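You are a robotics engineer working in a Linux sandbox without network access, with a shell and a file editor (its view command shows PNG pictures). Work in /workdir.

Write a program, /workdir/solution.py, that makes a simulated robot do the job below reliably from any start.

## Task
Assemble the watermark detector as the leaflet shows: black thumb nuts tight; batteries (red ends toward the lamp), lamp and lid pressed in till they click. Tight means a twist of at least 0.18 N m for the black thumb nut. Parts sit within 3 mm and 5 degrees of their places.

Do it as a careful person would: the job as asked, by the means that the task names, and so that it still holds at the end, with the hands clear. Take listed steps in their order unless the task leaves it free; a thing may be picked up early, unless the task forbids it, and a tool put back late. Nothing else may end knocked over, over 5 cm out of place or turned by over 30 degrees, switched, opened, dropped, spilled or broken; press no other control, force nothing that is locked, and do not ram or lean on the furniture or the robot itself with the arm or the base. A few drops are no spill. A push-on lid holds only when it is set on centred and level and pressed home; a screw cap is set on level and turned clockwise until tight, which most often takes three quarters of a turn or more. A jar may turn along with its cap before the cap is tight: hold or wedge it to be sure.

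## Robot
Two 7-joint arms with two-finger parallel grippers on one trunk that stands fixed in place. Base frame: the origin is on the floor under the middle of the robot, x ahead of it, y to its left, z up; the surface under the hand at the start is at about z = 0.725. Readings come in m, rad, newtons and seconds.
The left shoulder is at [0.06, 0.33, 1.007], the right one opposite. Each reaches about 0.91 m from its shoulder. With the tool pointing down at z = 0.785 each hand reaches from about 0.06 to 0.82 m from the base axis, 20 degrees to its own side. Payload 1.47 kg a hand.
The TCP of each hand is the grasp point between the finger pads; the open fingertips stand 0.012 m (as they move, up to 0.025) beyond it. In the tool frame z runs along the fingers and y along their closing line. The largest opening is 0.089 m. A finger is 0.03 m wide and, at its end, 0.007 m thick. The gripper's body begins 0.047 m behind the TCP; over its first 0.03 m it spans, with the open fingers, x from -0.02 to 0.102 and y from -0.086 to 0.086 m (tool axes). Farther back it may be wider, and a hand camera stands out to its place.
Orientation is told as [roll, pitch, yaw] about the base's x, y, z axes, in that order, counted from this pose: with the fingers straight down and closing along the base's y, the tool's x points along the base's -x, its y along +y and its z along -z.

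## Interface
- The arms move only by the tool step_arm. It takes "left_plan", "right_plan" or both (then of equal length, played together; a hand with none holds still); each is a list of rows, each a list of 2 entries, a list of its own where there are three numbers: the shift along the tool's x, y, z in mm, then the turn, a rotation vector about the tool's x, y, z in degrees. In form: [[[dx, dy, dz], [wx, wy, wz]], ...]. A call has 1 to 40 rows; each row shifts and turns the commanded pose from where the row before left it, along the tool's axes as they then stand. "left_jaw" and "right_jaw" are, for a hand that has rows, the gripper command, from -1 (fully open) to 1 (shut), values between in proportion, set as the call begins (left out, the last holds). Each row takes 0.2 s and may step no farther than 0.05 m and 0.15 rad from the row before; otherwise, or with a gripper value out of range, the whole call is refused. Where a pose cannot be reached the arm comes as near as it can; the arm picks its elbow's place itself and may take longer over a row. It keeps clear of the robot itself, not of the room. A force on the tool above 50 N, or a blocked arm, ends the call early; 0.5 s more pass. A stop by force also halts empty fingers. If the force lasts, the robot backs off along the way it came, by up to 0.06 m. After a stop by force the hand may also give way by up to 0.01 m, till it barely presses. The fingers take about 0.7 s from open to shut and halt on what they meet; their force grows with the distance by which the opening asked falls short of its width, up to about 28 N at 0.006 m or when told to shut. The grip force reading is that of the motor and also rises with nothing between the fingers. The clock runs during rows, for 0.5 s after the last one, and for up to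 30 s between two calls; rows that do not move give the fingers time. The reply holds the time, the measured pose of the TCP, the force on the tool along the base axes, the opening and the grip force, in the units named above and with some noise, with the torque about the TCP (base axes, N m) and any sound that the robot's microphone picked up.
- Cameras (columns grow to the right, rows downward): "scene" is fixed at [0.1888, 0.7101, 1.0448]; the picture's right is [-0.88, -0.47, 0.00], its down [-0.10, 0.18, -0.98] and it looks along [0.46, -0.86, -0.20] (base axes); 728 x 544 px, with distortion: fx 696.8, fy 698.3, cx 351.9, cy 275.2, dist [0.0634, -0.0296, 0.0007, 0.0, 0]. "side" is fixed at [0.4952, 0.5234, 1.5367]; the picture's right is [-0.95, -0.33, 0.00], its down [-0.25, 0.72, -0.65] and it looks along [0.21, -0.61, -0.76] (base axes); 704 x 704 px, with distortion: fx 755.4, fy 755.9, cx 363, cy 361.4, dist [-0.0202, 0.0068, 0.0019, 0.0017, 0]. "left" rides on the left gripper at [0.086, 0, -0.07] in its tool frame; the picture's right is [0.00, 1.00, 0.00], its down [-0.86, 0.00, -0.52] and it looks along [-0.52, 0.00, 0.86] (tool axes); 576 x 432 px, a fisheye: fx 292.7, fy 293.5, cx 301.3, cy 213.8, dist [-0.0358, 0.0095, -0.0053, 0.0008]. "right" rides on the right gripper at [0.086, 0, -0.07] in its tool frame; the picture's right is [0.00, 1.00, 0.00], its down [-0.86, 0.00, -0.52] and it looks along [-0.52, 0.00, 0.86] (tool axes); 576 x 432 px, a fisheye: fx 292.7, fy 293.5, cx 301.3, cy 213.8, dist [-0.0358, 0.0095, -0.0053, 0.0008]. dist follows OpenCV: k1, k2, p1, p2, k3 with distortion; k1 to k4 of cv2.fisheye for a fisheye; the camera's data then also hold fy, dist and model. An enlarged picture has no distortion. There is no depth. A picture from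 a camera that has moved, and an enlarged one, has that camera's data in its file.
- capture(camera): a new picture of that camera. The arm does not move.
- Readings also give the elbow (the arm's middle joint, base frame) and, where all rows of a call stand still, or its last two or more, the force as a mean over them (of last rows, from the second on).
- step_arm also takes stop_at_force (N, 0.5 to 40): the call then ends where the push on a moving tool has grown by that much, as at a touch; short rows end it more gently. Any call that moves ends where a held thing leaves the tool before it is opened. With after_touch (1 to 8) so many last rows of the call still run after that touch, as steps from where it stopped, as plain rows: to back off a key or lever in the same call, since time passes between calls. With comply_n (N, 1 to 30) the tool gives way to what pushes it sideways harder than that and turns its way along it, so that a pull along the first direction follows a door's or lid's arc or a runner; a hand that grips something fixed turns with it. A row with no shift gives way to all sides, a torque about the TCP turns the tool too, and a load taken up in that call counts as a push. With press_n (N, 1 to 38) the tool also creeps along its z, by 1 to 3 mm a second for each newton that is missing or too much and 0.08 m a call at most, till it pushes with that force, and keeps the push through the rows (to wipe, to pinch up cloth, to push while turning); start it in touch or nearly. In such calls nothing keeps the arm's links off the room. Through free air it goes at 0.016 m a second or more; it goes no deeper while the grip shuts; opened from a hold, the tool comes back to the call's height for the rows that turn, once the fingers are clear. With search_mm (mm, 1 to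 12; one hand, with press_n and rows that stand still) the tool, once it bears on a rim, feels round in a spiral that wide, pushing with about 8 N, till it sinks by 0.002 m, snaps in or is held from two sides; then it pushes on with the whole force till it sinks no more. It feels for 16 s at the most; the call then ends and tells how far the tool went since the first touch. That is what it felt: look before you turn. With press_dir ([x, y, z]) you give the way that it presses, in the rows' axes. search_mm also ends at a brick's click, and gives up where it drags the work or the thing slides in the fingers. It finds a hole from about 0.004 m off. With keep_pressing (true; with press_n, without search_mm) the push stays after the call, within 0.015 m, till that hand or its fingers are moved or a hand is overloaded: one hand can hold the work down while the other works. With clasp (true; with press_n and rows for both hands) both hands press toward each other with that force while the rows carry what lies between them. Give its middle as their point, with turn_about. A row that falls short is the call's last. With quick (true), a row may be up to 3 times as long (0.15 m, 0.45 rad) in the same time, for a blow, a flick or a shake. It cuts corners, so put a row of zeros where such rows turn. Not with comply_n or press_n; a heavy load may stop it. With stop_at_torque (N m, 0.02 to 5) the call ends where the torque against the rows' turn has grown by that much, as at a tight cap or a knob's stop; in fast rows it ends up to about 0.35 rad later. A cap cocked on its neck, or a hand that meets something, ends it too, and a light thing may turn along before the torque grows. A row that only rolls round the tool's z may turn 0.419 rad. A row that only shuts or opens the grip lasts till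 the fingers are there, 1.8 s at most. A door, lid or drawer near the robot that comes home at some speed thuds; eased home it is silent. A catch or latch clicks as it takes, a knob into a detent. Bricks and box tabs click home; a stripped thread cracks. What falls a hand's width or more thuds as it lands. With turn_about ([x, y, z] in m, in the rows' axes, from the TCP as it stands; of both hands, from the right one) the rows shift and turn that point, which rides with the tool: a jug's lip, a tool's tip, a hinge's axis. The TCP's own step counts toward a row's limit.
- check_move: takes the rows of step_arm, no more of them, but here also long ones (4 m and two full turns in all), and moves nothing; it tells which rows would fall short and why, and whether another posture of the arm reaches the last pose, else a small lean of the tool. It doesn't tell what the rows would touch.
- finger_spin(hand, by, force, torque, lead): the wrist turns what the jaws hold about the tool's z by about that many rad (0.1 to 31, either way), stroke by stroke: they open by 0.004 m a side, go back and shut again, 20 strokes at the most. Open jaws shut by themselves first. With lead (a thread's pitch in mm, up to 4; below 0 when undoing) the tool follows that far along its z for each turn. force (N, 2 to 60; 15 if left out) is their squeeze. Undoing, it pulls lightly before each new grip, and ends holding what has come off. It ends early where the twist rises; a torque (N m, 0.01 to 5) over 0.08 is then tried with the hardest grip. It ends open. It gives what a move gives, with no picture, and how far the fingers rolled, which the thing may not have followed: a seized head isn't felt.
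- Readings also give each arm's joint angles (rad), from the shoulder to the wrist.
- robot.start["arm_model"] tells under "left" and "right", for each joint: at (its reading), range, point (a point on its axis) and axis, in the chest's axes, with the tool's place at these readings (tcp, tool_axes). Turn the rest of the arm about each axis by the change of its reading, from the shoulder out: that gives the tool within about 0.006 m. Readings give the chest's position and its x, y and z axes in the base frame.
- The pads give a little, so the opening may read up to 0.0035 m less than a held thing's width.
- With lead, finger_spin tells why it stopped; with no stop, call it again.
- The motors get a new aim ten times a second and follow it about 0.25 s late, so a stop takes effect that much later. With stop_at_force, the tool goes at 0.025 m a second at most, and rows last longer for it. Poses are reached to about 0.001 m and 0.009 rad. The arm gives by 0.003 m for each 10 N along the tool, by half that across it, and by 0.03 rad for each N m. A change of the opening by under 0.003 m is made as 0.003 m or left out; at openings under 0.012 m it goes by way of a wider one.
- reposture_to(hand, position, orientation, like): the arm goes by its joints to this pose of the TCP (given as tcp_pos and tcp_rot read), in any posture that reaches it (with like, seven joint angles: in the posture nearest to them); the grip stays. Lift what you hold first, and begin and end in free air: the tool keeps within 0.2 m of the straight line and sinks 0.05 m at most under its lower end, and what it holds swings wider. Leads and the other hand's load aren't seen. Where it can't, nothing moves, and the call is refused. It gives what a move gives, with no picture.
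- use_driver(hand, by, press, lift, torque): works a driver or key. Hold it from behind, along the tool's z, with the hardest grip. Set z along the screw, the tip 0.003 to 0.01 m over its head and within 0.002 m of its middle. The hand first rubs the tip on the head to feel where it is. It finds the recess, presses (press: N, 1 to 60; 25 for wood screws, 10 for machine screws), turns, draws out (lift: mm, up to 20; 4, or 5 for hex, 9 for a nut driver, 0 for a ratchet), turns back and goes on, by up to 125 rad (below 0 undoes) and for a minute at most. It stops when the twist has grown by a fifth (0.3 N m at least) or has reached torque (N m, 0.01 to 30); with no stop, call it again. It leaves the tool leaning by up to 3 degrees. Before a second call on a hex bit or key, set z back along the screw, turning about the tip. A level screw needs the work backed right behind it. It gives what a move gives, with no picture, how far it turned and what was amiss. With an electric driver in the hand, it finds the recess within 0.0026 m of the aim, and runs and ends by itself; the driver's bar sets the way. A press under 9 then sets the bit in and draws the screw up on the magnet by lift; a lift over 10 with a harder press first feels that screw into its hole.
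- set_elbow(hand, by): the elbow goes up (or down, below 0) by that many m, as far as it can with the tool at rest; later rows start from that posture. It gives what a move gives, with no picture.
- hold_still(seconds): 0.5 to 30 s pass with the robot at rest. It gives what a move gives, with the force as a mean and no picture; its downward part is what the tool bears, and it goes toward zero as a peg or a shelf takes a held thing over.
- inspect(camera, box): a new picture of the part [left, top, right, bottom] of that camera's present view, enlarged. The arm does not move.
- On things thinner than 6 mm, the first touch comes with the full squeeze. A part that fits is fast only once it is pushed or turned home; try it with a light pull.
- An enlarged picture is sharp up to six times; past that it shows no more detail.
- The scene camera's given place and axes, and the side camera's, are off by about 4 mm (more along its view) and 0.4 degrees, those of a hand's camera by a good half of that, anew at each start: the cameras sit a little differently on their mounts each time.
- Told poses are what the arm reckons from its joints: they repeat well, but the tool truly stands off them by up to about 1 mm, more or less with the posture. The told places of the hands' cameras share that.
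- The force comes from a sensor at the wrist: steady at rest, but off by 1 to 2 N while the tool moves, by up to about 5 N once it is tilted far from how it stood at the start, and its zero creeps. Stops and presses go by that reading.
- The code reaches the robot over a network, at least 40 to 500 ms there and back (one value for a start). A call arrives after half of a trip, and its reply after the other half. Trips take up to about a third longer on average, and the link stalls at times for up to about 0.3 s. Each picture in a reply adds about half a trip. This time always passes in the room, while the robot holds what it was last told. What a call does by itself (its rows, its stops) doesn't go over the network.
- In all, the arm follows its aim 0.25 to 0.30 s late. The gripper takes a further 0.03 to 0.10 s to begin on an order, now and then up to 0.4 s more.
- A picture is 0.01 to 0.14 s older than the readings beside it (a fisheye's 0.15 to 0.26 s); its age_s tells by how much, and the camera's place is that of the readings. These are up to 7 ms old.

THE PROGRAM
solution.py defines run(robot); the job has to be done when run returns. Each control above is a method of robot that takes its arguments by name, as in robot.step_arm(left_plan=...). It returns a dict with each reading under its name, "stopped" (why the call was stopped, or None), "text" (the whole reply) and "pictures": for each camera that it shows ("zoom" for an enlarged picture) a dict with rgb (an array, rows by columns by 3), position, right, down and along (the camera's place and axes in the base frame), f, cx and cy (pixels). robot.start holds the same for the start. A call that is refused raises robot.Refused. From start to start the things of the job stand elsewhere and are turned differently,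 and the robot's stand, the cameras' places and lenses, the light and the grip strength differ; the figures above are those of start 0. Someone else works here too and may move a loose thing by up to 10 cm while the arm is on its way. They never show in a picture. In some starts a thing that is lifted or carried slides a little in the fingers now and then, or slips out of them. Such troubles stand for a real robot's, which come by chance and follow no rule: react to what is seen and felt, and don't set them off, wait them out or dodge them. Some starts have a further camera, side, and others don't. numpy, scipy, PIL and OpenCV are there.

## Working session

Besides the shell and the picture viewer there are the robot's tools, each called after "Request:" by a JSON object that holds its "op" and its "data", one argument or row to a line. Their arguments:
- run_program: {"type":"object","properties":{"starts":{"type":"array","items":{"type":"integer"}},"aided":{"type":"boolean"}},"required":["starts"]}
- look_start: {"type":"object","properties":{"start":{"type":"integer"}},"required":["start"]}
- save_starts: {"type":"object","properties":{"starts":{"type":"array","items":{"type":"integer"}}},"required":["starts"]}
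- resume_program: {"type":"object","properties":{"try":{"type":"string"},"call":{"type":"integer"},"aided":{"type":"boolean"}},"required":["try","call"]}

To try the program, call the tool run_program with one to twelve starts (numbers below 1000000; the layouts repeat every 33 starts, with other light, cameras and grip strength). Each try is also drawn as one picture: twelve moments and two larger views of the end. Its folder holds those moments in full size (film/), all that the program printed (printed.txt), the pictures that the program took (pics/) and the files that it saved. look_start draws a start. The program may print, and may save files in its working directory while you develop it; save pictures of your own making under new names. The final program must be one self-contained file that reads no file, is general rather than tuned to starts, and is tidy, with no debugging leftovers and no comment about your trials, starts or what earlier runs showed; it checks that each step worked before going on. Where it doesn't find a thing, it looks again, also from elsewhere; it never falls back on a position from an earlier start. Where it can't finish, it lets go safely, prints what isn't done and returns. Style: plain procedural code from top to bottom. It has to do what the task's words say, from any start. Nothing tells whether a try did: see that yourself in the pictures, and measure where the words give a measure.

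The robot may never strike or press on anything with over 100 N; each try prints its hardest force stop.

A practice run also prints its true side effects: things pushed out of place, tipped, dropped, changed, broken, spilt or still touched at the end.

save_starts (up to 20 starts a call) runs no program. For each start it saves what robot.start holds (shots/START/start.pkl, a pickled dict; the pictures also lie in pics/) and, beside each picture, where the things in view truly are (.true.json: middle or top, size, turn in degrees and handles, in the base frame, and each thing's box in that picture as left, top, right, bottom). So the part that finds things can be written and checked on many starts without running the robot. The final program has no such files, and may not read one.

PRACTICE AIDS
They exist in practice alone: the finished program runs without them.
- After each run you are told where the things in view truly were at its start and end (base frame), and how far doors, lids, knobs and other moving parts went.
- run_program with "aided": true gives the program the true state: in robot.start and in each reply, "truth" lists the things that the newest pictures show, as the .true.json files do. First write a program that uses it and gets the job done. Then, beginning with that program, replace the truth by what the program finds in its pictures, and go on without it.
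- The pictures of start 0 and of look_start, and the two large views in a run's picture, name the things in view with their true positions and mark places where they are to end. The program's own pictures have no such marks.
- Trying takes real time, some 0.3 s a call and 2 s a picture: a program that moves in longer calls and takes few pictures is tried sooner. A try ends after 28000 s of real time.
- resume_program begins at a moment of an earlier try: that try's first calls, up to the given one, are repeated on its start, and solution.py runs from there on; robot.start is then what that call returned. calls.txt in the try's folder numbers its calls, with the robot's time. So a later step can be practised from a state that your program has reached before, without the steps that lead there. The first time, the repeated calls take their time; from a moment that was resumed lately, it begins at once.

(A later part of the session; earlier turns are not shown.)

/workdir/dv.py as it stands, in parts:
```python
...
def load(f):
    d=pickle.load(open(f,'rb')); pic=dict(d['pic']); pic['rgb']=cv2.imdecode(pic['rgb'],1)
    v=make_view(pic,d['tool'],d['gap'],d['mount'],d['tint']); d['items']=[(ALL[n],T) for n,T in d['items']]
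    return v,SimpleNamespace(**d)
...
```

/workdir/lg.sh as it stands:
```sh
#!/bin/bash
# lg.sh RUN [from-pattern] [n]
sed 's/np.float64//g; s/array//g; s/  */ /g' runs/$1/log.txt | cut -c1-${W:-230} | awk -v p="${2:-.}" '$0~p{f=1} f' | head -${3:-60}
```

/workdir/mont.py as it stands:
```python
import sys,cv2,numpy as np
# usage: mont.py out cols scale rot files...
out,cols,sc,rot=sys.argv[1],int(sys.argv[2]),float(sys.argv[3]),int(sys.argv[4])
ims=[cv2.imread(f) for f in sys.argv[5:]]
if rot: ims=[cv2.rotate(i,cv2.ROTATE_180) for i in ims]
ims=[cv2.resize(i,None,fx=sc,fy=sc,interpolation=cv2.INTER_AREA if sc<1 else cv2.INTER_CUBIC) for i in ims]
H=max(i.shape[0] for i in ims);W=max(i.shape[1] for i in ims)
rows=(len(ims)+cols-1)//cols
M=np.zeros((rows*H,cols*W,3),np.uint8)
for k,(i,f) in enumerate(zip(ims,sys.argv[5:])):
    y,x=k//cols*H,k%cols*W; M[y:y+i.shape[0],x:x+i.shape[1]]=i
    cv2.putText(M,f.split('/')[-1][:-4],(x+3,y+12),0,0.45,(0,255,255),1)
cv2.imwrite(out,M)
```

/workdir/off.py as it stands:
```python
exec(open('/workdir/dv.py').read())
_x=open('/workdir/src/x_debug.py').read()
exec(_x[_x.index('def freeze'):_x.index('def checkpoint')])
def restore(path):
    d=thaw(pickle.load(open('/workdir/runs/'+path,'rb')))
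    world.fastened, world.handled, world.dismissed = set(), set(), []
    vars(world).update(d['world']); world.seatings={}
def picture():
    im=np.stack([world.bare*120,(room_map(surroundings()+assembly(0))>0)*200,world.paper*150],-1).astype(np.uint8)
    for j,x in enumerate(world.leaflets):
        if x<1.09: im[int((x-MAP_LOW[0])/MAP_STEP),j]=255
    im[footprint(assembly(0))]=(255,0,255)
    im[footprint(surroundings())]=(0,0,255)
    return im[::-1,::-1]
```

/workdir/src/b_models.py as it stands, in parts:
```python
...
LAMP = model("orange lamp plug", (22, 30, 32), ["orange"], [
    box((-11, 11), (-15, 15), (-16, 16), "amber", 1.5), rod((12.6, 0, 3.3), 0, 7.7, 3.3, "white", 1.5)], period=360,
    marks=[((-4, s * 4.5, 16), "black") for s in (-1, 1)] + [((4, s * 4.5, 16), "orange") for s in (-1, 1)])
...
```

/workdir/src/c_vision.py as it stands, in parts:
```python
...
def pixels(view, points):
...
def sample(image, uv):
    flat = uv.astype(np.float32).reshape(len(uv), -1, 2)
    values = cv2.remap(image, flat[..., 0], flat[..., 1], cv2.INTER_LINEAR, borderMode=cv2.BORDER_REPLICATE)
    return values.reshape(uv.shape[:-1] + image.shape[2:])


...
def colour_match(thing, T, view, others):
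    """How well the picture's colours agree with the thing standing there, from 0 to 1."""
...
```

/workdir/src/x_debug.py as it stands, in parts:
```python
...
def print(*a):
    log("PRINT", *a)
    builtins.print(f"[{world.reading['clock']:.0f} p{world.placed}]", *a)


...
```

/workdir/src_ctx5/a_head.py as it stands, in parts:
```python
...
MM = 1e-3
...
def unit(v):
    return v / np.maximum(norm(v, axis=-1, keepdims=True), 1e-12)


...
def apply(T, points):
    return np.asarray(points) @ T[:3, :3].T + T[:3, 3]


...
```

View /tmp/m.png

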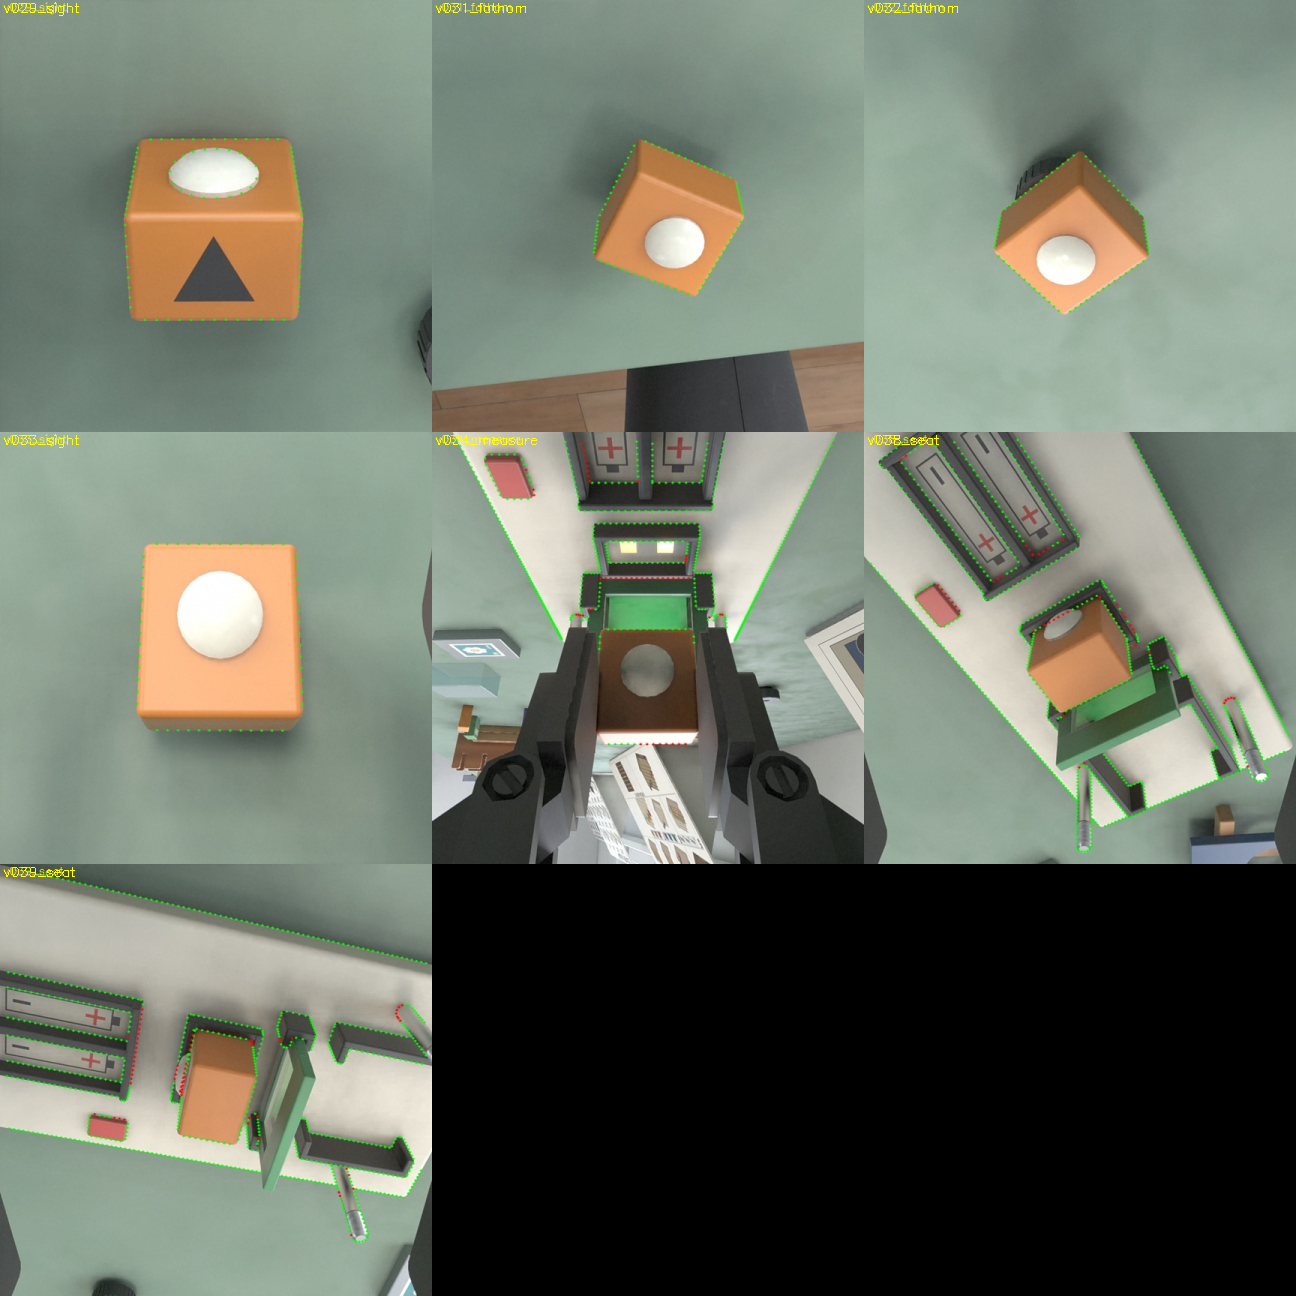

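```bash
cd /workdir && W=210 ./lg.sh 032_start72 "DROP battery" 400 | grep -v "measure\|calibrated\|wide\|CHECK" | head -60
```

```text
[298 #134] PRINT Trouble: DROP battery 3/32
[302 #137] STEP 2 battery
[302 #137] way ('left', (0.79), 'w', 50, 'grip', ([ 0. , 4.31, 22.73, -119.28, 119.28, 15.7 ]), 'part', ([764.46, 250.42, 736. ]), 'goal', None)
[306 #139] sight FAILED v032_sight battery [0.75 0.9 0.89] at [747.09 247.73 736.45] -65 base None
[306 #139] PRINT Trouble: the battery lies otherwise than it seemed
[312 #142] STEP 2 battery
[312 #142] way ('left', (0.78), 'w', 50, 'grip', ([ 0. , 4.31, 22.73, -119.28, 119.28, 15.7 ]), 'part', ([747.35, 247.81, 736.03]), 'goal', None)
[314 #144] sight v033_sight battery [0.73 0.72] at [747.29 247.8 736.05] -65 base None
[320 #147] closed tcp [751.5 249.4 759.6] F [-0.1, 0.1, 0.3] T [-0.01, 0.0, -0.01] gap 0.0499 gf 28.1 j7 1.95
[337 #156] play left 5 {'stop_at_force': 5} tcp [473.7 45.8 784.3] F [-1.9, 0.3, -1.4] T [-0.02, 0.02, 0.0] gap 0.0499 gf 27.9 j7 -0.81 ['stopped in row 4 (left hand): the force on the tool changed by as much a
[337 #156] lowered True (0.0094,) tcp [473.7 45.8 784.3] F [-1.9, 0.3, -1.4] T [-0.02, 0.02, 0.0] gap 0.0499 gf 27.9 j7 -0.81 [0.03 1.13 9.45 0.02 0.04 0.03]
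[350 #166] play left 5 {'stop_at_force': 5} tcp [474.7 45.6 783.9] F [-1.5, 0.7, -0.7] T [-0.03, 0.0, 0.01] gap 0.0499 gf 27.9 j7 -0.82 ['stopped in row 4 (left hand): the force on the tool changed by as much a
[350 #166] lowered True (0.0094,) tcp [474.7 45.6 783.9] F [-1.5, 0.7, -0.7] T [-0.03, 0.0, 0.01] gap 0.0499 gf 27.9 j7 -0.82 [-0.05 0.76 9.34 0.01 0.11 0.41]
[358 #173] play left 5 {'stop_at_force': 5} tcp [478.3 43.9 784.6] F [-1.4, -0.4, 0.5] T [-0.07, 0.02, 0.02] gap 0.0499 gf 28.0 j7 -0.82 ['stopped in row 4 (left hand): the force on the tool changed by as much 
[358 #173] lowered True (0.0094,) tcp [478.3 43.9 784.6] F [-1.4, -0.4, 0.5] T [-0.07, 0.02, 0.02] gap 0.0499 gf 28.0 j7 -0.82 [-0.25 -0.76 9.88 0.19 -0.18 0.01]
[370 #183] play left 5 {'stop_at_force': 5} tcp [478.2 44.8 784.1] F [-0.6, 2.7, -1.0] T [-0.01, 0.03, 0.01] gap 0.0499 gf 28.0 j7 -0.83 ['stopped in row 4 (left hand): the force on the tool changed by as much 
[370 #183] lowered True (0.0094,) tcp [478.2 44.8 784.1] F [-0.6, 2.7, -1.0] T [-0.01, 0.03, 0.01] gap 0.0499 gf 28.0 j7 -0.83 [-0. 1.08 9.35 0.08 -0.18 0.07]
[382 #193] play left 5 {'stop_at_force': 5} tcp [480.1 44.2 784.8] F [-2.6, -2.0, 0.7] T [-0.06, 0.03, 0.03] gap 0.0499 gf 27.6 j7 -0.81 ['stopped in row 4 (left hand): the force on the tool changed by as much 
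[382 #193] lowered True (0.0094,) tcp [480.1 44.2 784.8] F [-2.6, -2.0, 0.7] T [-0.06, 0.03, 0.03] gap 0.0499 gf 27.6 j7 -0.81 [ 0.57 0.7 9.96 0.59 0.25 -0.06]
[394 #203] play left 5 {'stop_at_force': 5} tcp [481.8 43.8 784.1] F [0.6, -0.4, -2.3] T [-0.06, -0.03, -0.02] gap 0.0499 gf 28.0 j7 -0.83 ['stopped in row 4 (left hand): the force on the tool changed by as muc
[394 #203] lowered True (0.0094,) tcp [481.8 43.8 784.1] F [0.6, -0.4, -2.3] T [-0.06, -0.03, -0.02] gap 0.0499 gf 28.0 j7 -0.83 [-1.46 0.49 9.31 0.08 0.07 -0.11]
[402 #210] play left 5 {'stop_at_force': 5} tcp [482.9 44. 784.1] F [-2.5, -0.4, 0.3] T [-0.09, 0.07, 0.0] gap 0.0499 gf 28.0 j7 -0.84 ['stopped in row 4 (left hand): the force on the tool changed by as much as
[402 #210] lowered True (0.0094,) tcp [482.9 44. 784.1] F [-2.5, -0.4, 0.3] T [-0.09, 0.07, 0.0] gap 0.0499 gf 28.0 j7 -0.84 [ 0.56 0.7 9.16 0.31 -0.22 0.3 ]
[410 #216] play left 5 {'stop_at_force': 5} tcp [485.5 44.6 781.8] F [0.8, 2.7, -2.2] T [-0.08, -0.04, -0.03] gap 0.0499 gf 27.7 j7 -0.84 ['stopped in row 4 (left hand): the force on the tool changed by as much
[410 #216] lowered True (0.0094,) tcp [485.5 44.6 781.8] F [0.8, 2.7, -2.2] T [-0.08, -0.04, -0.03] gap 0.0499 gf 27.7 j7 -0.84 [-0.82 0.43 7.01 0.02 -0.25 0.04]
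[422 #226] play left 5 {'stop_at_force': 5} tcp [488.9 41.8 783.1] F [0.7, -0.5, -2.1] T [-0.11, -0.04, -0.02] gap 0.0499 gf 27.6 j7 -0.82 ['stopped in row 6 (left hand): the force on the tool changed by as muc
[422 #226] lowered True (0.0094,) tcp [488.9 41.8 783.1] F [0.7, -0.5, -2.1] T [-0.11, -0.04, -0.02] gap 0.0499 gf 27.6 j7 -0.82 [-0.31 -2.45 5.38 -0.21 0.39 0.08]
[437 #234] seat_height 3.8212 v045_seat battery [0.94 0.96 0.96] at [498.77 38.82 760.57] 74 base 0.88
[445 #237] play left 21 {'stop_at_force': 20} tcp [500.5 37.6 785. ] F [0.3, 0.7, 1.2] T [-0.1, 0.01, -0.01] gap 0.0 gf 22.6 j7 0.60 ['heard: snap', 'stopped in row 20 (left hand): the force on the tool changed
[445 #237] lowered True (0.0206, 20, 0.001) tcp [500.5 37.6 785. ] F [0.3, 0.7, 1.2] T [-0.1, 0.01, -0.01] gap 0.0 gf 22.6 j7 0.60 
[447 #238] STEP 3 battery
[453 #241] recognise v047_rec battery [0. 0.01 0. 0. ] at [724.34 224.5 736. ] -154 base None
[453 #242] recognise v048_rec battery [0. 0.01 0. 0. ] at [750.56 236.5 736. ] 24 base None
[453 #243] recognise v049_rec battery [0.01 0.01 0.02 0.01] at [645.67 26.36 731.98] 152 base None
[453 #244] recognise v050_rec battery [0.05 0.05 0.04 0.04] at [776.56 331.99 735.97] 179 base None
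[459 #247] recognise v052_rec battery [0.01 0. 0. 0.01] at [702.51 232. 736.04] -65 base None
[459 #248] recognise v053_rec battery [0.02 0.01 0.01 0.01] at [754.88 258.91 735.99] 25 base None
[459 #249] recognise v054_rec battery [0.01 0.03 0.01 0.03] at [644.63 27.04 731.9 ] 144 base None
[459 #250] recognise v055_rec battery [0.05 0.07 0.05 0.06] at [620.24 330.33 736.2 ] 1 base None
[465 #253] recognise v057_rec battery [0.12 0.06 0.11 0.04] at [ 643.29 -179.28 735.82] 20 base None
[465 #254] recognise v058_rec battery [0.1 0.07 0.08 0.11] at [ 682.03 -163.89 731.92] -148 base None
[465 #255] recognise v059_rec battery [0.01 0. 0.01 0. ] at [723.43 223.28 732. ] -155 base None
[465 #256] recognise v060_rec battery [0.01 0.01 0.03 0.01] at [657.49 41.88 731.94] 144 base None
[470 #259] recognise v062_rec battery [0.02 0.04 0.02 0.03] at [666.19 40.89 735.96] 144 base None
[470 #260] recognise v063_rec battery [0. 0.04 0. 0.06] at [714.99 227.67 732.05] 114 base None
[470 #261] recognise v064_rec battery [0.48 0.35 0.31 0.48 0.39 0.46 0.29 0.23 0.46 0.38] at [482.97 33.56 735.99] 73 base None
[470 #261] FOUND battery [482.97 33.56 736. ] 73
[470 #261] way None
[470 #261] way None
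[470 #261] PRINT Trouble: no hand can take the battery to its place
[477 #264] STEP 3 battery
[477 #264] way None
[477 #264] way None
[477 #264] PRINT Trouble: no hand can take the battery to its place
[482 #267] STEP 3 battery
[482 #267] way None
[482 #267] way None
[482 #267] PRINT Trouble: no hand can take the battery to its place
[487 #270] STEP 3 battery
[487 #270] way None
```

```bash
cd /workdir && W=190 ./lg.sh 032_start88 "DROP green" 600 | grep -v "measure\|calibrated\|wide\|CHECK\|play\|lowered" | head -75
```

```text
[111 #44] PRINT Trouble: DROP green filter slide 14/22
[115 #47] STEP 0 green filter slide
[128 #53] fathom ['v015_fathom', 'v016_fathom'] green filter slide [ 563.9 -128.1] score 0.826 (([ 556.78, -127.83, 727. ]), 'up', ([1., 0., 0.]), 'heading', -91)
[128 #53] FOUND green filter slide [ 556.78 -127.83 727. ] -91
[128 #53] way None
[128 #53] way ('right', (0.03), 'w', 55, 'grip', ([ 33. , 0. , 48.83, 180.01, -0. , 0. ]), 'part', None, 'goal', (([ 556.74, -203.81]), -53))
[160 #59] closed tcp [ 589.5 -208.2 773.8] F [-0.5, -0.8, 0.3] T [0.06, -0.17, -0.14] gap 0.0548 gf 28.1 j7 0.50
[173 #64] slid [ 556. -202.34 725.03 -52.31] 0.91 v017_slid
[173 #64] way None
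[173 #64] way None
[173 #64] PRINT Trouble: no hand can take the green filter slide to its place
[184 #67] STEP 0 green filter slide
[184 #67] way None
[184 #67] way None
[184 #67] PRINT Trouble: no hand can take the green filter slide to its place
[193 #70] STEP 0 green filter slide
[193 #70] way None
[193 #70] way None
[193 #70] PRINT Trouble: no hand can take the green filter slide to its place
[203 #73] STEP 0 green filter slide
[203 #73] way None
[203 #73] way None
[203 #73] PRINT Trouble: no hand can take the green filter slide to its place
[212 #76] STEP 0 green filter slide
[212 #76] way None
[212 #76] way None
[212 #76] PRINT Trouble: no hand can take the green filter slide to its place
[221 #79] STEP 0 green filter slide
[221 #79] way None
[221 #79] way None
[221 #79] PRINT Trouble: no hand can take the green filter slide to its place
[230 #82] STEP 0 green filter slide
[230 #82] way None
[230 #82] way None
[230 #82] PRINT Trouble: no hand can take the green filter slide to its place
[230 #82] PRINT GIVEN UP green filter slide
[239 #85] STEP 0 orange lamp plug
[239 #85] way ('left', (1.23), 'w', 30, 'grip', ([ -2.98, -0. , 30.71, -178.47, -0. , -23.5 ]), 'part', ([702.33, 23.38, 741. ]), 'goal', None)
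[274 #96] sight v018_sight orange lamp plug [0.68 0.36 0.36 0.36 0.36 0.36 0.68] at [703.48 21.59 740.93] -45 base None
[280 #99] closed tcp [701.9 23.2 772.1] F [0.2, 0.1, 0.2] T [0.0, 0.02, 0.0] gap 0.03 gf 27.8 j7 -0.02
[289 #103] PRINT Trouble: DROP orange lamp plug 13/19
[294 #106] STEP 0 orange lamp plug
[314 #113] fathom ['v020_fathom', 'v021_fathom'] orange lamp plug [ 585.9 -153.7] score 0.7293 (([ 582.58, -160.27, 763.51]), 'up', ([0., 0., 1.]), 'heading', -47)
[314 #113] FOUND orange lamp plug [ 582.58 -160.27 763.51] -47
[314 #113] way ('right', (0.1), 'w', 30, 'grip', ([ 0. , 0. , 27.67, 0. , -180.01, -0. ]), 'part', ([ 582.58, -160.27, 763.51]), 'goal', None)
[327 #115] sight v022_sight orange lamp plug [0.71 0.72] at [ 583.02 -160.31 763.11] -47 base None
[337 #121] closed tcp [ 582.6 -160.3 790.9] F [0.8, 0.5, 0.7] T [-0.08, 0.13, 0.0] gap 0.03 gf 27.7 j7 -1.88
[358 #135] seat_height 1.6427 v026_seat orange lamp plug [0.71 0.71] at [ 555.51 -201.35 764.41] -53 base 0.89
[368 #139] STEP 1 battery
[368 #139] way ('left', (1.45), 'w', 50, 'grip', ([ 0. , 4.31, 22.73, -119.28, -119.28, -15.7 ]), 'part', ([657.04, 118.77, 736. ]), 'goal', None)
[377 #142] sight v027_sight battery [0.86 0.86 0.76] at [657.53 117.05 736.01] -127 base None
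[386 #147] closed tcp [661.3 113.7 759. ] F [0.0, 0.0, 0.0] T [0.02, -0.01, 0.01] gap 0.05 gf 28.1 j7 -0.29
[396 #151] PRINT Trouble: DROP battery 24/25
[402 #154] STEP 1 battery
[402 #154] way ('left', (1.25), 'w', 50, 'grip', ([ 0. , 4.31, 22.73, -119.28, -119.28, -15.7 ]), 'part', ([615.92, 150.17, 736. ]), 'goal', None)
[408 #156] sight v028_sight battery [0.88 0.88] at [616.32 148.44 735.98] -128 base None
[415 #159] closed tcp [619.9 146.5 759. ] F [0.0, 0.2, 0.3] T [-0.01, 0.02, 0.01] gap 0.05 gf 27.0 j7 -0.31
[602 #303] PRINT Trouble: the battery does not go into its seat
[607 #305] PUT ASIDE tcp [ 523.5 -151.9 874.2] F [0.0, -0.1, -0.2] T [0.03, 0.01, 0.0] gap 0.05 gf 28.3 j7 -1.71
[623 #310] STEP 1 battery
[623 #310] way ('left', (1.22), 'w', 50, 'grip', ([ 0. , 4.31, 22.73, -119.28, 119.28, 15.7 ]), 'part', ([505.55, 20.13, 732. ]), 'goal', None)
[631 #312] sight v045_sight battery [0.84 0.84] at [506.38 20.97 732. ] 119 base None
[638 #315] closed tcp [502.7 19.2 754.2] F [0.1, 0.0, 0.4] T [0.02, 0.0, 0.01] gap 0.05 gf 27.8 j7 -1.24
[669 #333] seat_height 4.7963 v049_seat battery [0.9 0.91 0.91] at [ 509.83 -155.21 758.76] -53 base 0.89
[691 #338] STEP 2 battery
[695 #341] recognise v051_rec battery [0.92 0.98] at [638.42 95.87 731.73] 127 base None
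[695 #341] FOUND battery [637.41 93.54 736. ] 126
[695 #341] way ('left', (2.04), 'w', 50, 'grip', ([ 0. , 4.31, 22.73, -119.28, 119.28, 15.7 ]), 'part', ([637.41, 93.54, 736. ]), 'goal', None)
[705 #344] sight FAILED v052_sight battery [0.3 0.77 0.78 0.78] at [636.07 95.67 732.01] 127 base None
[705 #344] PRINT Trouble: the battery lies otherwise than it seemed
[711 #347] STEP 2 battery
[711 #347] way ('left', (11.71), 'w', 50, 'grip', ([ 0. , 12.67, 18.3 , 90.74, -90.74, 52.39]), 'part', ([636.07, 95.67, 732.01]), 'goal', (([545., 45.]), -20))
[718 #349] sight v053_sight battery [0.88 0.87 0.87] at [636.02 95.51 732.02] 127 base None
[726 #353] closed tcp [625.4 87.9 750.7] F [-0.2, 0.2, -0.2] T [0.03, -0.05, -0.02] gap 0.05 gf 28.0 j7 -2.47
[747 #359] way ('right', (0.79), 'w', 50, 'grip', ([ 0. , 4.31, 22.73, -119.28, -119.28, -15.7 ]), 'part', ([544.91, 43.93, 732. ]), 'goal', None)
```

```bash
cd /workdir && W=190 ./lg.sh 032_start88 "747 #359" 600 | grep -v "measure\|calibrated\|wide\|CHECK\|play\|lowered\|way None\|STEP" | head -24; echo; W=190 ./lg.sh 032_start91 "DROP green" 900 | grep -v "measure\|calibrated\|wide\|CHECK\|play\|STEP" | head -70
```

```text
[747 #359] way ('right', (0.79), 'w', 50, 'grip', ([ 0. , 4.31, 22.73, -119.28, -119.28, -15.7 ]), 'part', ([544.91, 43.93, 732. ]), 'goal', None)
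[757 #362] sight v054_sight battery [0.83 0.84] at [544.41 43. 732.49] -20 base None
[764 #366] closed tcp [545.6 47. 755.3] F [0.2, 1.0, 0.9] T [-0.17, 0.04, 0.0] gap 0.05 gf 27.6 j7 -0.47
[773 #370] PRINT Trouble: DROP battery 12/17
[791 #379] fathom ['v056_fathom', 'v057_fathom'] battery [ 530.3 -155.6] score 0.8816 (([ 525.46, -144.73, 760.55]), 'up', ([-0.14, 0.13, -0.98]), 'heading', -55)
[791 #379] FOUND battery [ 525.46 -144.73 760.55] -55
[791 #379] PRINT Trouble: no hand can take the battery to its place
[801 #382] PRINT Trouble: no hand can take the battery to its place
[806 #385] PRINT Trouble: no hand can take the battery to its place
[811 #388] PRINT Trouble: no hand can take the battery to its place
[816 #391] PRINT Trouble: no hand can take the battery to its place
[821 #394] PRINT Trouble: no hand can take the battery to its place
[821 #394] PRINT GIVEN UP battery
[826 #397] way ('right', (3.98), 'w', 47, 'grip', ([ 5.45, 0. , 32.65, -0. , 165.01, 0. ]), 'part', ([485.82, -79.04, 734.5 ]), 'goal', None)
[833 #399] sight v058_sight grey battery lid [0.9 0.88] at [487.87 -73.19 734.46] -174 base None
[841 #403] closed tcp [482.1 -73.6 767.2] F [0.1, 0.9, 0.9] T [-0.13, -0.01, 0.04] gap 0.0474 gf 27.5 j7 0.46
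[849 #407] PRINT Trouble: DROP grey battery lid 9/24
[867 #416] fathom ['v060_fathom', 'v061_fathom'] grey battery lid [445. 48.4] score 0.8043 (([433.18, 42.87, 734.5 ]), 'up', ([0., 0., 1.]), 'heading', 62)
[867 #416] FOUND grey battery lid [433.18 42.87 734.5 ] 62
[867 #416] way ('right', (0.66), 'w', 47, 'grip', ([ 0. , 0. , 19.55, 180.01, -0. , 0. ]), 'part', ([433.18, 42.87, 734.5 ]), 'goal', None)
[890 #418] sight v062_sight grey battery lid [0.73 0.84 0.74] at [433.34 42.87 734.17] 62 base None
[898 #422] closed tcp [433.5 42.5 754.5] F [0.1, 1.1, 1.0] T [-0.17, 0.02, 0.0] gap 0.0474 gf 27.6 j7 0.04
[923 #436] seat_height 1.2526 v066_seat grey battery lid [0.89 0.89] at [ 517.89 -150.31 757.49] -54 base 0.95

[94 #38] PRINT Trouble: DROP green filter slide 15/18
[117 #48] fathom ['v013_fathom', 'v014_fathom'] green filter slide [649.9 -7.8] score 0.4825 (([650.32, -6.32, 760.22]), 'up', ([-1. , -0. , 0.02]), 'heading', 36)
[117 #48] FOUND green filter slide [650.32 -6.32 760.22] 36
[117 #48] way ('left', (9.94), 'w', 42, 'grip', ([-27. , 12.08, 0. , -52.39, 90.74, -90.74]), 'part', ([650.32, -6.32, 760.22]), 'goal', (([545., 200.]), 80))
[143 #51] sight v015_sight green filter slide [0.44 0.75 0.62 0.45] at [650.45 -6.41 755.9 ] 36 base None
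[150 #55] PRINT Trouble: the fingers did not close on the green filter slide
[156 #58] way ('left', (9.76), 'w', 42, 'grip', ([-27. , 12.08, 0. , -52.39, 90.74, -90.74]), 'part', ([650. , -6.81, 760.21]), 'goal', (([545., 200.]), 80))
[160 #60] sight v016_sight green filter slide [0.44 0.75 0.6 0.29 0.6 0.6 0.6 0.42] at [650.15 -6.26 755.8 ] 37 base None
[166 #63] PRINT Trouble: the fingers did not close on the green filter slide
[172 #66] way ('left', (9.74), 'w', 42, 'grip', ([-27. , 12.08, 0. , -52.39, 90.74, -90.74]), 'part', ([649.69, -6.69, 760.2 ]), 'goal', (([545., 200.]), 80))
[172 #66] PRINT Trouble: the green filter slide can't be gripped as it seems to lie
[196 #76] fathom ['v018_fathom', 'v019_fathom'] green filter slide [649.69 -6.69] score 0.4716 (([650.39, -5.9 , 760.41]), 'up', ([-1. , 0.03, 0.03]), 'heading', 82)
[196 #76] FOUND green filter slide [650.39 -5.9 760.41] 82
[196 #76] way ('left', (9.81), 'w', 42, 'grip', ([-27. , 12.08, 0. , -52.39, 90.74, -90.74]), 'part', ([650.39, -5.9 , 760.41]), 'goal', (([545., 200.]), 80))
[218 #79] sight v020_sight green filter slide [0.42 0.75 0.65 0.42] at [650.14 -6.51 755.35] 82 base None
[225 #83] PRINT Trouble: the fingers did not close on the green filter slide
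[231 #86] way ('right', (11.35), 'w', 42, 'grip', ([-25.75, 17.29, 0. , -75.74, 58.11, -58.11]), 'part', ([649.76, -6.99, 760.4 ]), 'goal', (([ 500., -110.]), 80))
[264 #97] sight v021_sight green filter slide [0.36 0.75 0.57 0.58 0.57 0.57 0.57 0.36] at [650.89 -5.98 755.33] 80 base None
[271 #101] PRINT Trouble: the fingers did not close on the green filter slide
[277 #104] way ('right', (9.9), 'w', 42, 'grip', ([-27. , 12.08, -0. , 80.93, 46.73, 46.73]), 'part', ([651.9 , -8.35, 760.38]), 'goal', (([ 470., -155.]), 80))
[277 #104] PRINT Trouble: the green filter slide can't be gripped as it seems to lie
[297 #113] fathom ['v023_fathom', 'v024_fathom'] green filter slide [654.4 -8.35] score 0.8805 (([651.6 , -6.36, 756.04]), 'up', ([-1. , 0. , 0.01]), 'heading', 49)
[297 #113] FOUND green filter slide [651.6 -6.36 756.04] 49
[297 #113] way ('left', (12.65), 'w', 48, 'grip', ([-25.02, -0. , -17.49, -0. , 105.01, -0. ]), 'part', ([651.6 , -6.36, 756.04]), 'goal', (([495., -25.]), 80))
[319 #116] sight v025_sight green filter slide [0.58 0.54 0.56 0.54 0.54 0.53 0.46 0.45 0.46 0.46 0.41] at [650.47 -6.69 755.89] 59 base None
[326 #119] closed tcp [636.4 -18.1 781.9] F [0.5, -0.3, 0.0] T [0.04, 0.07, -0.04] gap 0.0475 gf 27.4 j7 1.94
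[336 #122] lowered True (0.035, 4, 0.003) tcp [491.1 -42.6 754. ] F [0.2, 0.0, 0.4] T [0.03, 0.02, -0.04] gap 0.0475 gf 27.5 j7 1.17 
[339 #124] way ('left', (4.61), 'w', 48, 'grip', ([-23.45, 0. , 22.57, 0. , 150.01, 0. ]), 'part', ([494.31, -24.96, 727. ]), 'goal', None)
[345 #126] sight v026_sight green filter slide [0.61 0.61] at [494.01 -23.53 727.06] 80 base None
[355 #132] lowered True (0.007, 2.5, 0.001) tcp [497.9 -1.6 749.3] F [-0.1, 0.0, 0.8] T [0.08, -0.08, -0.1] gap 0.0524 gf 0.0 j7 2.40 
[357 #133] closed tcp [498.2 -1.5 749.7] F [0.2, -0.5, 0.3] T [0.09, -0.06, -0.12] gap 0.0479 gf 26.9 j7 2.41
[385 #148] lowered False (0.021,) tcp [659.2 -9. 791. ] F [-0.3, 1.4, 4.2] T [0.03, 0.06, -0.12] gap 0.0479 gf 26.7 j7 -1.47 [-0.1 0.44 0.48 0.15 -0.1 0.08]
[392 #152] seat_height 0.2832 v030_seat green filter slide [0.76 0.76] at [656.59 -31.55 768.27] -95 base 0.91
[392 #152] way ('left', (0.43), 'w', 30, 'grip', ([ -2.98, 0. , 30.71, -178.47, -0. , -23.5 ]), 'part', ([623.94, 155.47, 741. ]), 'goal', None)
[398 #154] sight v031_sight orange lamp plug [0.66 0.66 0.36 0.36 0.36 0.36 0.36] at [624.96 156.69 741.02] -32 base None
[406 #158] closed tcp [622.4 158.1 771.7] F [0.7, 0.1, 0.5] T [-0.01, 0.12, -0.06] gap 0.03 gf 27.0 j7 0.32
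[413 #162] PRINT Trouble: DROP orange lamp plug 7/16
[434 #173] fathom ['v034_fathom', 'v035_fathom'] orange lamp plug [457.1 141.7] score 0.6489 (([455.61, 141.23, 740. ]), 'up', ([ 0., -1., -0.]), 'heading', 150)
[434 #173] FOUND orange lamp plug [455.61 141.23 740. ] 150
[434 #173] way ('left', (69.66), 'w', 32, 'grip', ([ 0. , -26.55, 0. , -0. , 127.29, 127.29]), 'part', ([455.61, 141.23, 740. ]), 'goal', (([540., 0.]), 100))
[447 #175] sight v036_sight orange lamp plug [0.75 0.75] at [455.29 141.43 739.9 ] 150 base None
[455 #180] closed tcp [455.2 141.9 767.1] F [0.3, -0.1, 0.5] T [-0.01, 0.05, 0.0] gap 0.0319 gf 27.0 j7 0.03
[465 #183] lowered True (0.035, 4, 0.003) tcp [539.7 -0.3 767.1] F [0.9, 0.4, 0.2] T [-0.09, 0.13, -0.01] gap 0.0319 gf 26.7 j7 0.68 
[468 #185] way ('left', (45.12), 'w', 32, 'grip', ([ 23.27, -17.34, 0. , -87.76, -23.51, 23.51]), 'part', ([539.74, -0.86, 740. ]), 'goal', (([ 490., -125.]), 160))
[479 #188] sight FAILED v037_sight orange lamp plug [0.39 0.5 0.5 0.5 0.5 0.5 0.39 0.39 0.39 0.39 0.39 0.5 ] at [539.27 -1.04 740.03] -80 base None
[479 #188] PRINT Trouble: the orange lamp plug lies otherwise than it seemed
[485 #191] way ('right', (45.41), 'w', 32, 'grip', ([ 23.27, -17.34, 0. , -87.76, -23.51, 23.51]), 'part', ([539.27, -1.04, 740.03]), 'goal', (([505., 165.]), 20))
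[498 #194] sight FAILED v038_sight orange lamp plug [0.35 0.76 0.77] at [539.75 0.05 740.25] 100 base None
[498 #194] PRINT Trouble: the orange lamp plug lies otherwise than it seemed
[504 #197] way ('left', (45.32), 'w', 32, 'grip', ([ 23.27, -17.34, 0. , -87.76, -23.51, 23.51]), 'part', ([539.75, 0.05, 740.25]), 'goal', (([ 490., -125.]), 160))
[513 #200] sight FAILED v039_sight orange lamp plug [0.38 0.48 0.48 0.48 0.48 0.48 0.38 0.38 0.38 0.38 0.38 0.48] at [539.42 -0.99 740.25] -80 base None
[513 #200] PRINT Trouble: the orange lamp plug lies otherwise than it seemed
[519 #203] way ('right', (45.41), 'w', 32, 'grip', ([ 23.27, -17.34, 0. , -87.76, -23.51, 23.51]), 'part', ([539.42, -0.99, 740.24]), 'goal', (([505., 165.]), 20))
[528 #206] sight FAILED v040_sight orange lamp plug [0.35 0.77 0.77] at [540.01 -0.17 740.42] 100 base None
[528 #206] PRINT Trouble: the orange lamp plug lies otherwise than it seemed
[534 #209] way ('left', (45.32), 'w', 32, 'grip', ([ 23.27, -17.34, 0. , -87.76, -23.51, 23.51]), 'part', ([540.01, -0.17, 740.42]), 'goal', (([ 490., -125.]), 160))
[543 #212] sight FAILED v041_sight orange lamp plug [0.37 0.49 0.49 0.49 0.49 0.49 0.38 0.38 0.38 0.38 0.38 0.49] at [539.26 -0.86 740.37] -80 base None
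[543 #212] PRINT Trouble: the orange lamp plug lies otherwise than it seemed
[549 #215] way ('right', (45.41), 'w', 32, 'grip', ([ 23.27, -17.34, 0. , -87.76, -23.51, 23.51]), 'part', ([539.26, -0.86, 740.37]), 'goal', (([505., 165.]), 20))
[558 #218] sight FAILED v042_sight orange lamp plug [0.35 0.77 0.76] at [540.06 -0.34 740.44] 100 base None
[558 #218] PRINT Trouble: the orange lamp plug lies otherwise than it seemed
[564 #221] way ('left', (45.32), 'w', 32, 'grip', ([ 23.27, -17.34, 0. , -87.76, -23.51, 23.51]), 'part', ([540.06, -0.29, 740.41]), 'goal', (([ 490., -125.]), 160))
[573 #224] sight FAILED v043_sight orange lamp plug [0.37 0.48 0.48 0.48 0.48 0.48 0.37 0.37 0.37 0.37 0.37 0.48] at [539.5 -0.91 740.37] -80 base None
[573 #224] PRINT Trouble: the orange lamp plug lies otherwise than it seemed
[573 #224] PRINT GIVEN UP orange lamp plug
[580 #227] way ('left', (0.65), 'w', 50, 'grip', ([ -0. , 4.31, 22.73, -119.28, -119.28, -15.7 ]), 'part', ([741.19, 308.59, 736. ]), 'goal', None)
[586 #229] sight v044_sight battery [0.86 0.87 0.76] at [742.23 309.43 736.37] -64 base None
[593 #233] closed tcp [746.1 311.5 759. ] F [0.9, 0.3, -0.2] T [-0.05, 0.13, -0.02] gap 0.0502 gf 26.8 j7 -0.53
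[601 #237] PRINT Trouble: DROP battery 11/20
[606 #240] way ('left', (0.71), 'w', 50, 'grip', ([ -0. , 4.31, 22.73, -119.28, -119.28, -15.7 ]), 'part', ([787.58, 331.06, 736. ]), 'goal', None)
```

```bash
cd /workdir && python3 mont.py /tmp/m.png 4 0.6 0 runs/032_start91/v0{13,14,15,23,34,35,37,38}*.jpg runs/032_start88/v0{56,57,16,17}*.jpg
```

```text
(no output)
```

View /tmp/m.png

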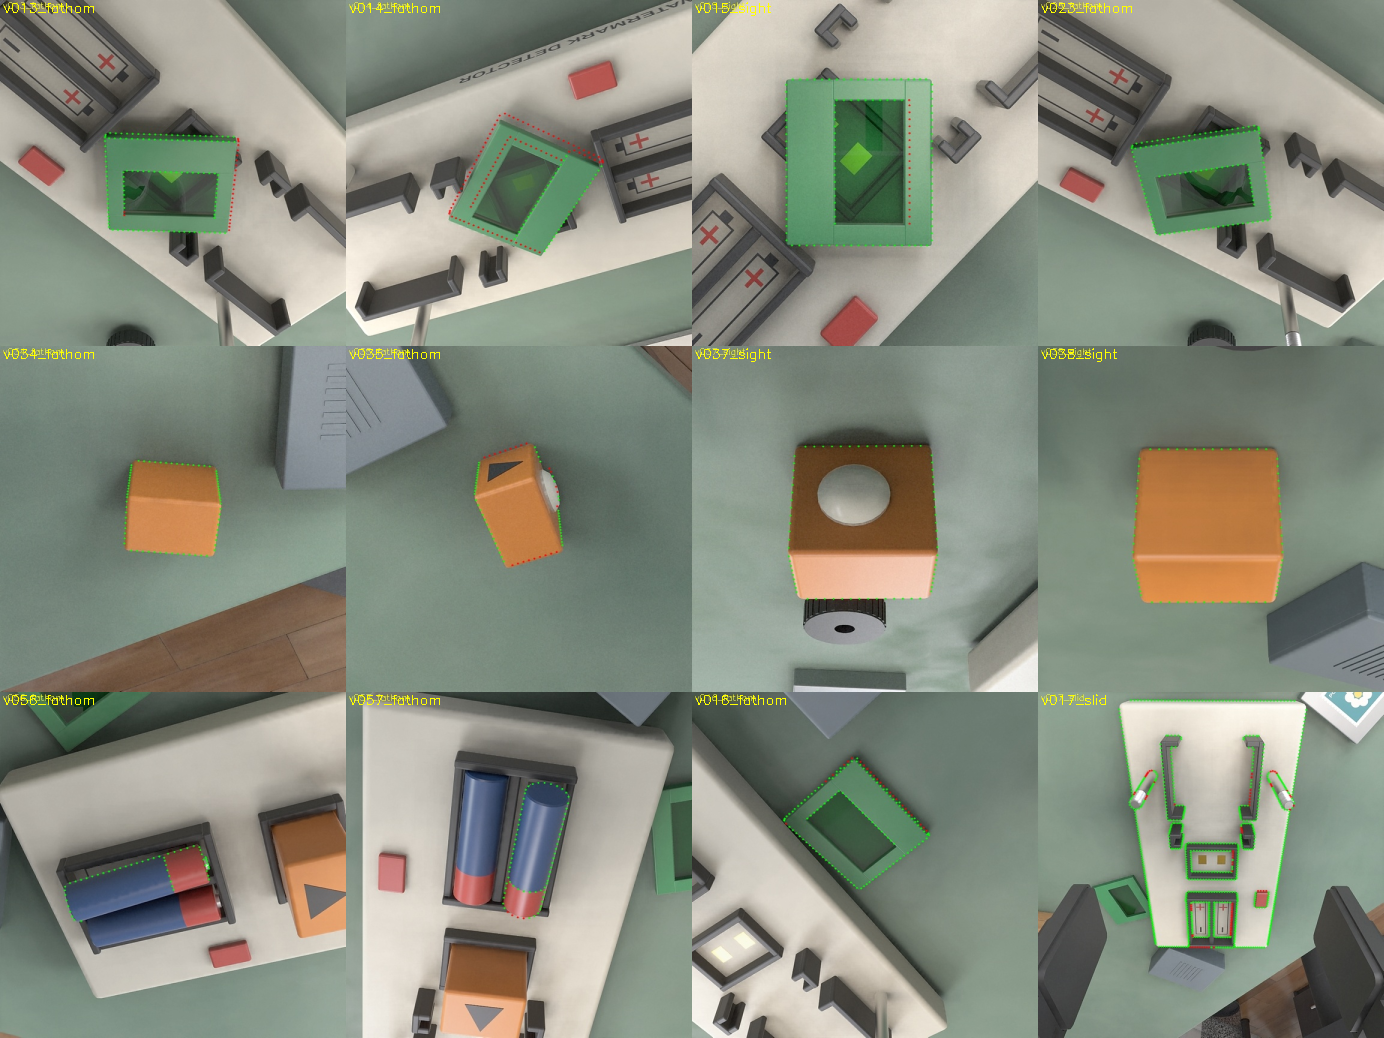

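```bash
cd /workdir && cat > t16.py <<'EOF'
exec(open('/workdir/off.py').read())
# hue/brightness of lens and arrow in the saved lamp pictures
fs=[f for r in ('026','030','032') for f in glob.glob(f'runs/{r}_*/v*_s[ie]*.pkl')]
L=[];A=[];B=[]
for f in fs:
    v,d=load(f)
    if not d.items or d.items[0][0] is not LAMP: continue
    T=d.items[0][1]; eye=v.camera[:3,3]
    to=unit(eye-T[:3,3])@T[:3,:3]
    def s(p): return sample(v.tint,pixels(v,apply(T,np.array(p)*MM)))
    lens=s([(14.2,a,3.3+b) for a in(-4,0,4) for b in(-4,0,4)]).mean(0) if to[0]>0.3 else None
    arr=s([(-3,0,16),(-4,2,16),(-4,-2,16)]).mean(0) if to[2]>0.3 else None
    print(f[5:],to,'lens',lens,'arrow',arr,'marks',s([p for p,_ in LAMP.marks])[:,0], round(colour_match(LAMP,T,v,[]),2))
EOF
python3 t16.py | cut -c1-200
```

```text
026_start0/v072_seat.pkl [ 0.1  -0.51  0.86] lens None arrow [ 0.18  0.13 -0.64] marks [0.16 0.19 0.68 0.69] 0.48
026_start0/v068_sight.pkl [0.51 0.02 0.86] lens [0.14 0.03 0.39] arrow [ 0.13  0.15 -0.62] marks [0.12 0.12 0.71 0.71] 0.71
026_start6/v053_sight.pkl [0.51 0.   0.86] lens [0.15 0.03 0.46] arrow [ 0.16  0.15 -0.67] marks [0.15 0.17 0.71 0.74] 0.71
026_start6/v058_seat.pkl [ 0.04 -0.52  0.86] lens None arrow [ 0.16  0.18 -0.73] marks [0.18 0.14 0.73 0.71] 0.51
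026_start8/v072_sight.pkl [ 0.48 -0.03  0.87] lens [0.15 0.05 0.71] arrow [ 0.17  0.16 -0.79] marks [0.16 0.16 0.77 0.77] 0.72
026_start8/v077_seat.pkl [0.49 0.13 0.86] lens [-0.21 -0.16  0.02] arrow [ 0.16  0.14 -0.57] marks [0.17 0.16 0.7  0.7 ] 0.43
026_start13/v079_seat.pkl [0.49 0.19 0.85] lens [-0.28 -0.18 -0.15] arrow [ 0.16  0.15 -0.74] marks [0.16 0.18 0.71 0.71] 0.35
026_start13/v074_sight.pkl [ 0.34 -0.01  0.94] lens [0.16 0.06 0.77] arrow [ 0.17  0.15 -0.57] marks [0.17 0.16 0.74 0.75] 0.72
026_start13/v075_sight.pkl [0.51 0.   0.86] lens [0.14 0.05 0.52] arrow [ 0.14  0.16 -0.74] marks [0.15 0.16 0.72 0.72] 0.72
026_start14/v066_seat.pkl [-0.46 -0.18  0.87] lens None arrow [ 0.16  0.13 -0.69] marks [0.16 0.16 0.69 0.69] 0.71
026_start14/v061_sight.pkl [ 0.18 -0.01  0.98] lens None arrow [ 0.16  0.13 -0.56] marks [0.17 0.15 0.71 0.72] 0.7
026_start14/v062_sight.pkl [-0.5  -0.02  0.87] lens None arrow [ 0.15  0.12 -0.18] marks [0.15 0.15 0.61 0.6 ] 0.72
026_start10/v068_seat.pkl [-0.45 -0.24  0.86] lens None arrow [ 0.15  0.16 -0.84] marks [0.14 0.13 0.73 0.72] 0.74
026_start10/v063_sight.pkl [-0.52  0.01  0.86] lens None arrow [ 0.15  0.12 -0.45] marks [0.14 0.14 0.64 0.64] 0.74
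026_start2/v059_seat.pkl [-0.36 -0.37  0.86] lens None arrow [ 0.15  0.12 -0.6 ] marks [0.16 0.15 0.67 0.65] 0.68
026_start2/v054_sight.pkl [0.5  0.   0.87] lens [0.16 0.05 0.73] arrow [ 0.17  0.16 -0.74] marks [0.19 0.14 0.77 0.78] 0.73
026_start4/v064_seat.pkl [0.52 0.08 0.85] lens [-0.47 -0.29  0.01] arrow [ 0.17  0.16 -0.9 ] marks [0.16 0.16 0.77 0.76] 0.37
026_start4/v059_sight.pkl [ 0.5  -0.01  0.87] lens [0.16 0.05 0.7 ] arrow [ 0.17  0.17 -0.82] marks [0.14 0.15 0.77 0.79] 0.73
026_start7/v059_seat.pkl [0.49 0.15 0.86] lens [-0.28 -0.2  -0.13] arrow [ 0.17  0.16 -0.71] marks [0.15 0.19 0.72 0.73] 0.38
026_start7/v055_sight.pkl [ 0.49 -0.01  0.87] lens [0.16 0.04 0.7 ] arrow [ 0.16  0.15 -0.77] marks [0.13 0.15 0.76 0.77] 0.73
026_start5/v058_sight.pkl [-0.49  0.01  0.87] lens None arrow [ 0.15  0.11 -0.48] marks [0.16 0.15 0.65 0.65] 0.72
026_start5/v062_seat.pkl [-0.5  -0.11  0.86] lens None arrow [ 0.15  0.14 -0.45] marks [0.16 0.15 0.64 0.63] 0.7
026_start11/v080_sight.pkl [ 0.34 -0.    0.94] lens [0.15 0.04 0.55] arrow [ 0.14  0.16 -0.78] marks [0.15 0.15 0.73 0.73] 0.7
026_start11/v084_seat.pkl [0.51 0.12 0.85] lens [-0.4  -0.24 -0.08] arrow [ 0.14  0.16 -0.89] marks [0.15 0.16 0.75 0.75] 0.43
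030_start82/v072_sight.pkl [ 0.5  -0.01  0.87] lens [0.14 0.04 0.45] arrow [ 0.15  0.16 -0.73] marks [0.16 0.15 0.71 0.72] 0.7
030_start82/v076_seat.pkl [0.51 0.04 0.86] lens [-0.41 -0.25  0.08] arrow [ 0.15  0.15 -0.86] marks [0.17 0.16 0.75 0.77] 0.39
032_start88/v026_seat.pkl [-0.52  0.09  0.85] lens None arrow [ 0.15  0.13 -0.42] marks [0.15 0.15 0.58 0.58] 0.68
032_start88/v022_sight.pkl [-0.5   0.    0.87] lens None arrow [ 0.15  0.15 -0.44] marks [0.15 0.15 0.62 0.64] 0.72
032_start88/v018_sight.pkl [ 0.34 -0.    0.94] lens [0.15 0.05 0.6 ] arrow [ 0.15  0.14 -0.75] marks [0.17 0.14 0.73 0.73] 0.71
032_start70/v039_seat.pkl [-0.11  0.51  0.86] lens None arrow [ 0.66 -0.36 -0.12] marks [0.66 0.66 0.65 0.66] 0.51
032_start70/v038_seat.pkl [-0.43  0.27  0.86] lens None arrow [ 0.66 -0.39 -0.07] marks [0.66 0.66 0.66 0.65] 0.63
032_start70/v029_sight.pkl [ 0.49 -0.01  0.87] lens [0.15 0.06 0.7 ] arrow [ 0.16  0.17 -0.8 ] marks [0.16 0.14 0.74 0.76] 0.72
032_start70/v033_sight.pkl [-0.98  0.    0.19] lens None arrow None marks [0.4  0.44 0.36 0.41] 0.55
032_start70/v021_sight.pkl [ 0.5  -0.01  0.87] lens [ 0.01 -0.01 -0.02] arrow [-0.01  0.02 -0.1 ] marks [-0.01 -0.01 -0.01 -0.01] 0.01
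032_start72/v030_seat.pkl [-0.51 -0.02  0.86] lens None arrow [ 0.15  0.15 -0.92] marks [0.14 0.17 0.76 0.76] 0.77
032_start72/v026_sight.pkl [0.5  0.   0.87] lens [0.15 0.02 0.31] arrow [ 0.16  0.14 -0.58] marks [0.18 0.16 0.72 0.72] 0.7
032_start72/v022_sight.pkl [ 0.51 -0.    0.86] lens [0.14 0.03 0.45] arrow [ 0.15  0.16 -0.63] marks [0.14 0.17 0.71 0.72] 0.72
032_start91/v043_sight.pkl [-0.84 -0.54 -0.  ] lens None arrow None marks [0.63 0.61 0.66 0.65] 0.48
032_start91/v036_sight.pkl [-0.5  -0.87  0.01] lens None arrow None marks [0.71 0.74 0.73 0.72] 0.75
032_start91/v040_sight.pkl [-0.85 -0.53  0.01] lens None arrow None marks [0.73 0.72 0.74 0.74] 0.77
032_start91/v042_sight.pkl [-0.85 -0.53  0.01] lens None arrow None marks [0.73 0.72 0.73 0.74] 0.77
032_start91/v038_sight.pkl [-0.85 -0.53  0.01] lens None arrow None marks [0.72 0.73 0.74 0.74] 0.77
032_start91/v039_sight.pkl [-0.84 -0.54 -0.  ] lens None arrow None marks [0.62 0.64 0.65 0.64] 0.48
032_start91/v037_sight.pkl [-0.84 -0.55  0.01] lens None arrow None marks [0.63 0.61 0.67 0.65] 0.5
032_start91/v031_sight.pkl [ 0.34 -0.02  0.94] lens [0.15 0.03 0.51] arrow [ 0.15  0.14 -0.76] marks [0.13 0.18 0.71 0.72] 0.69
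032_start91/v041_sight.pkl [-0.84 -0.54  0.  ] lens None arrow None marks [0.63 0.63 0.66 0.64] 0.49
```

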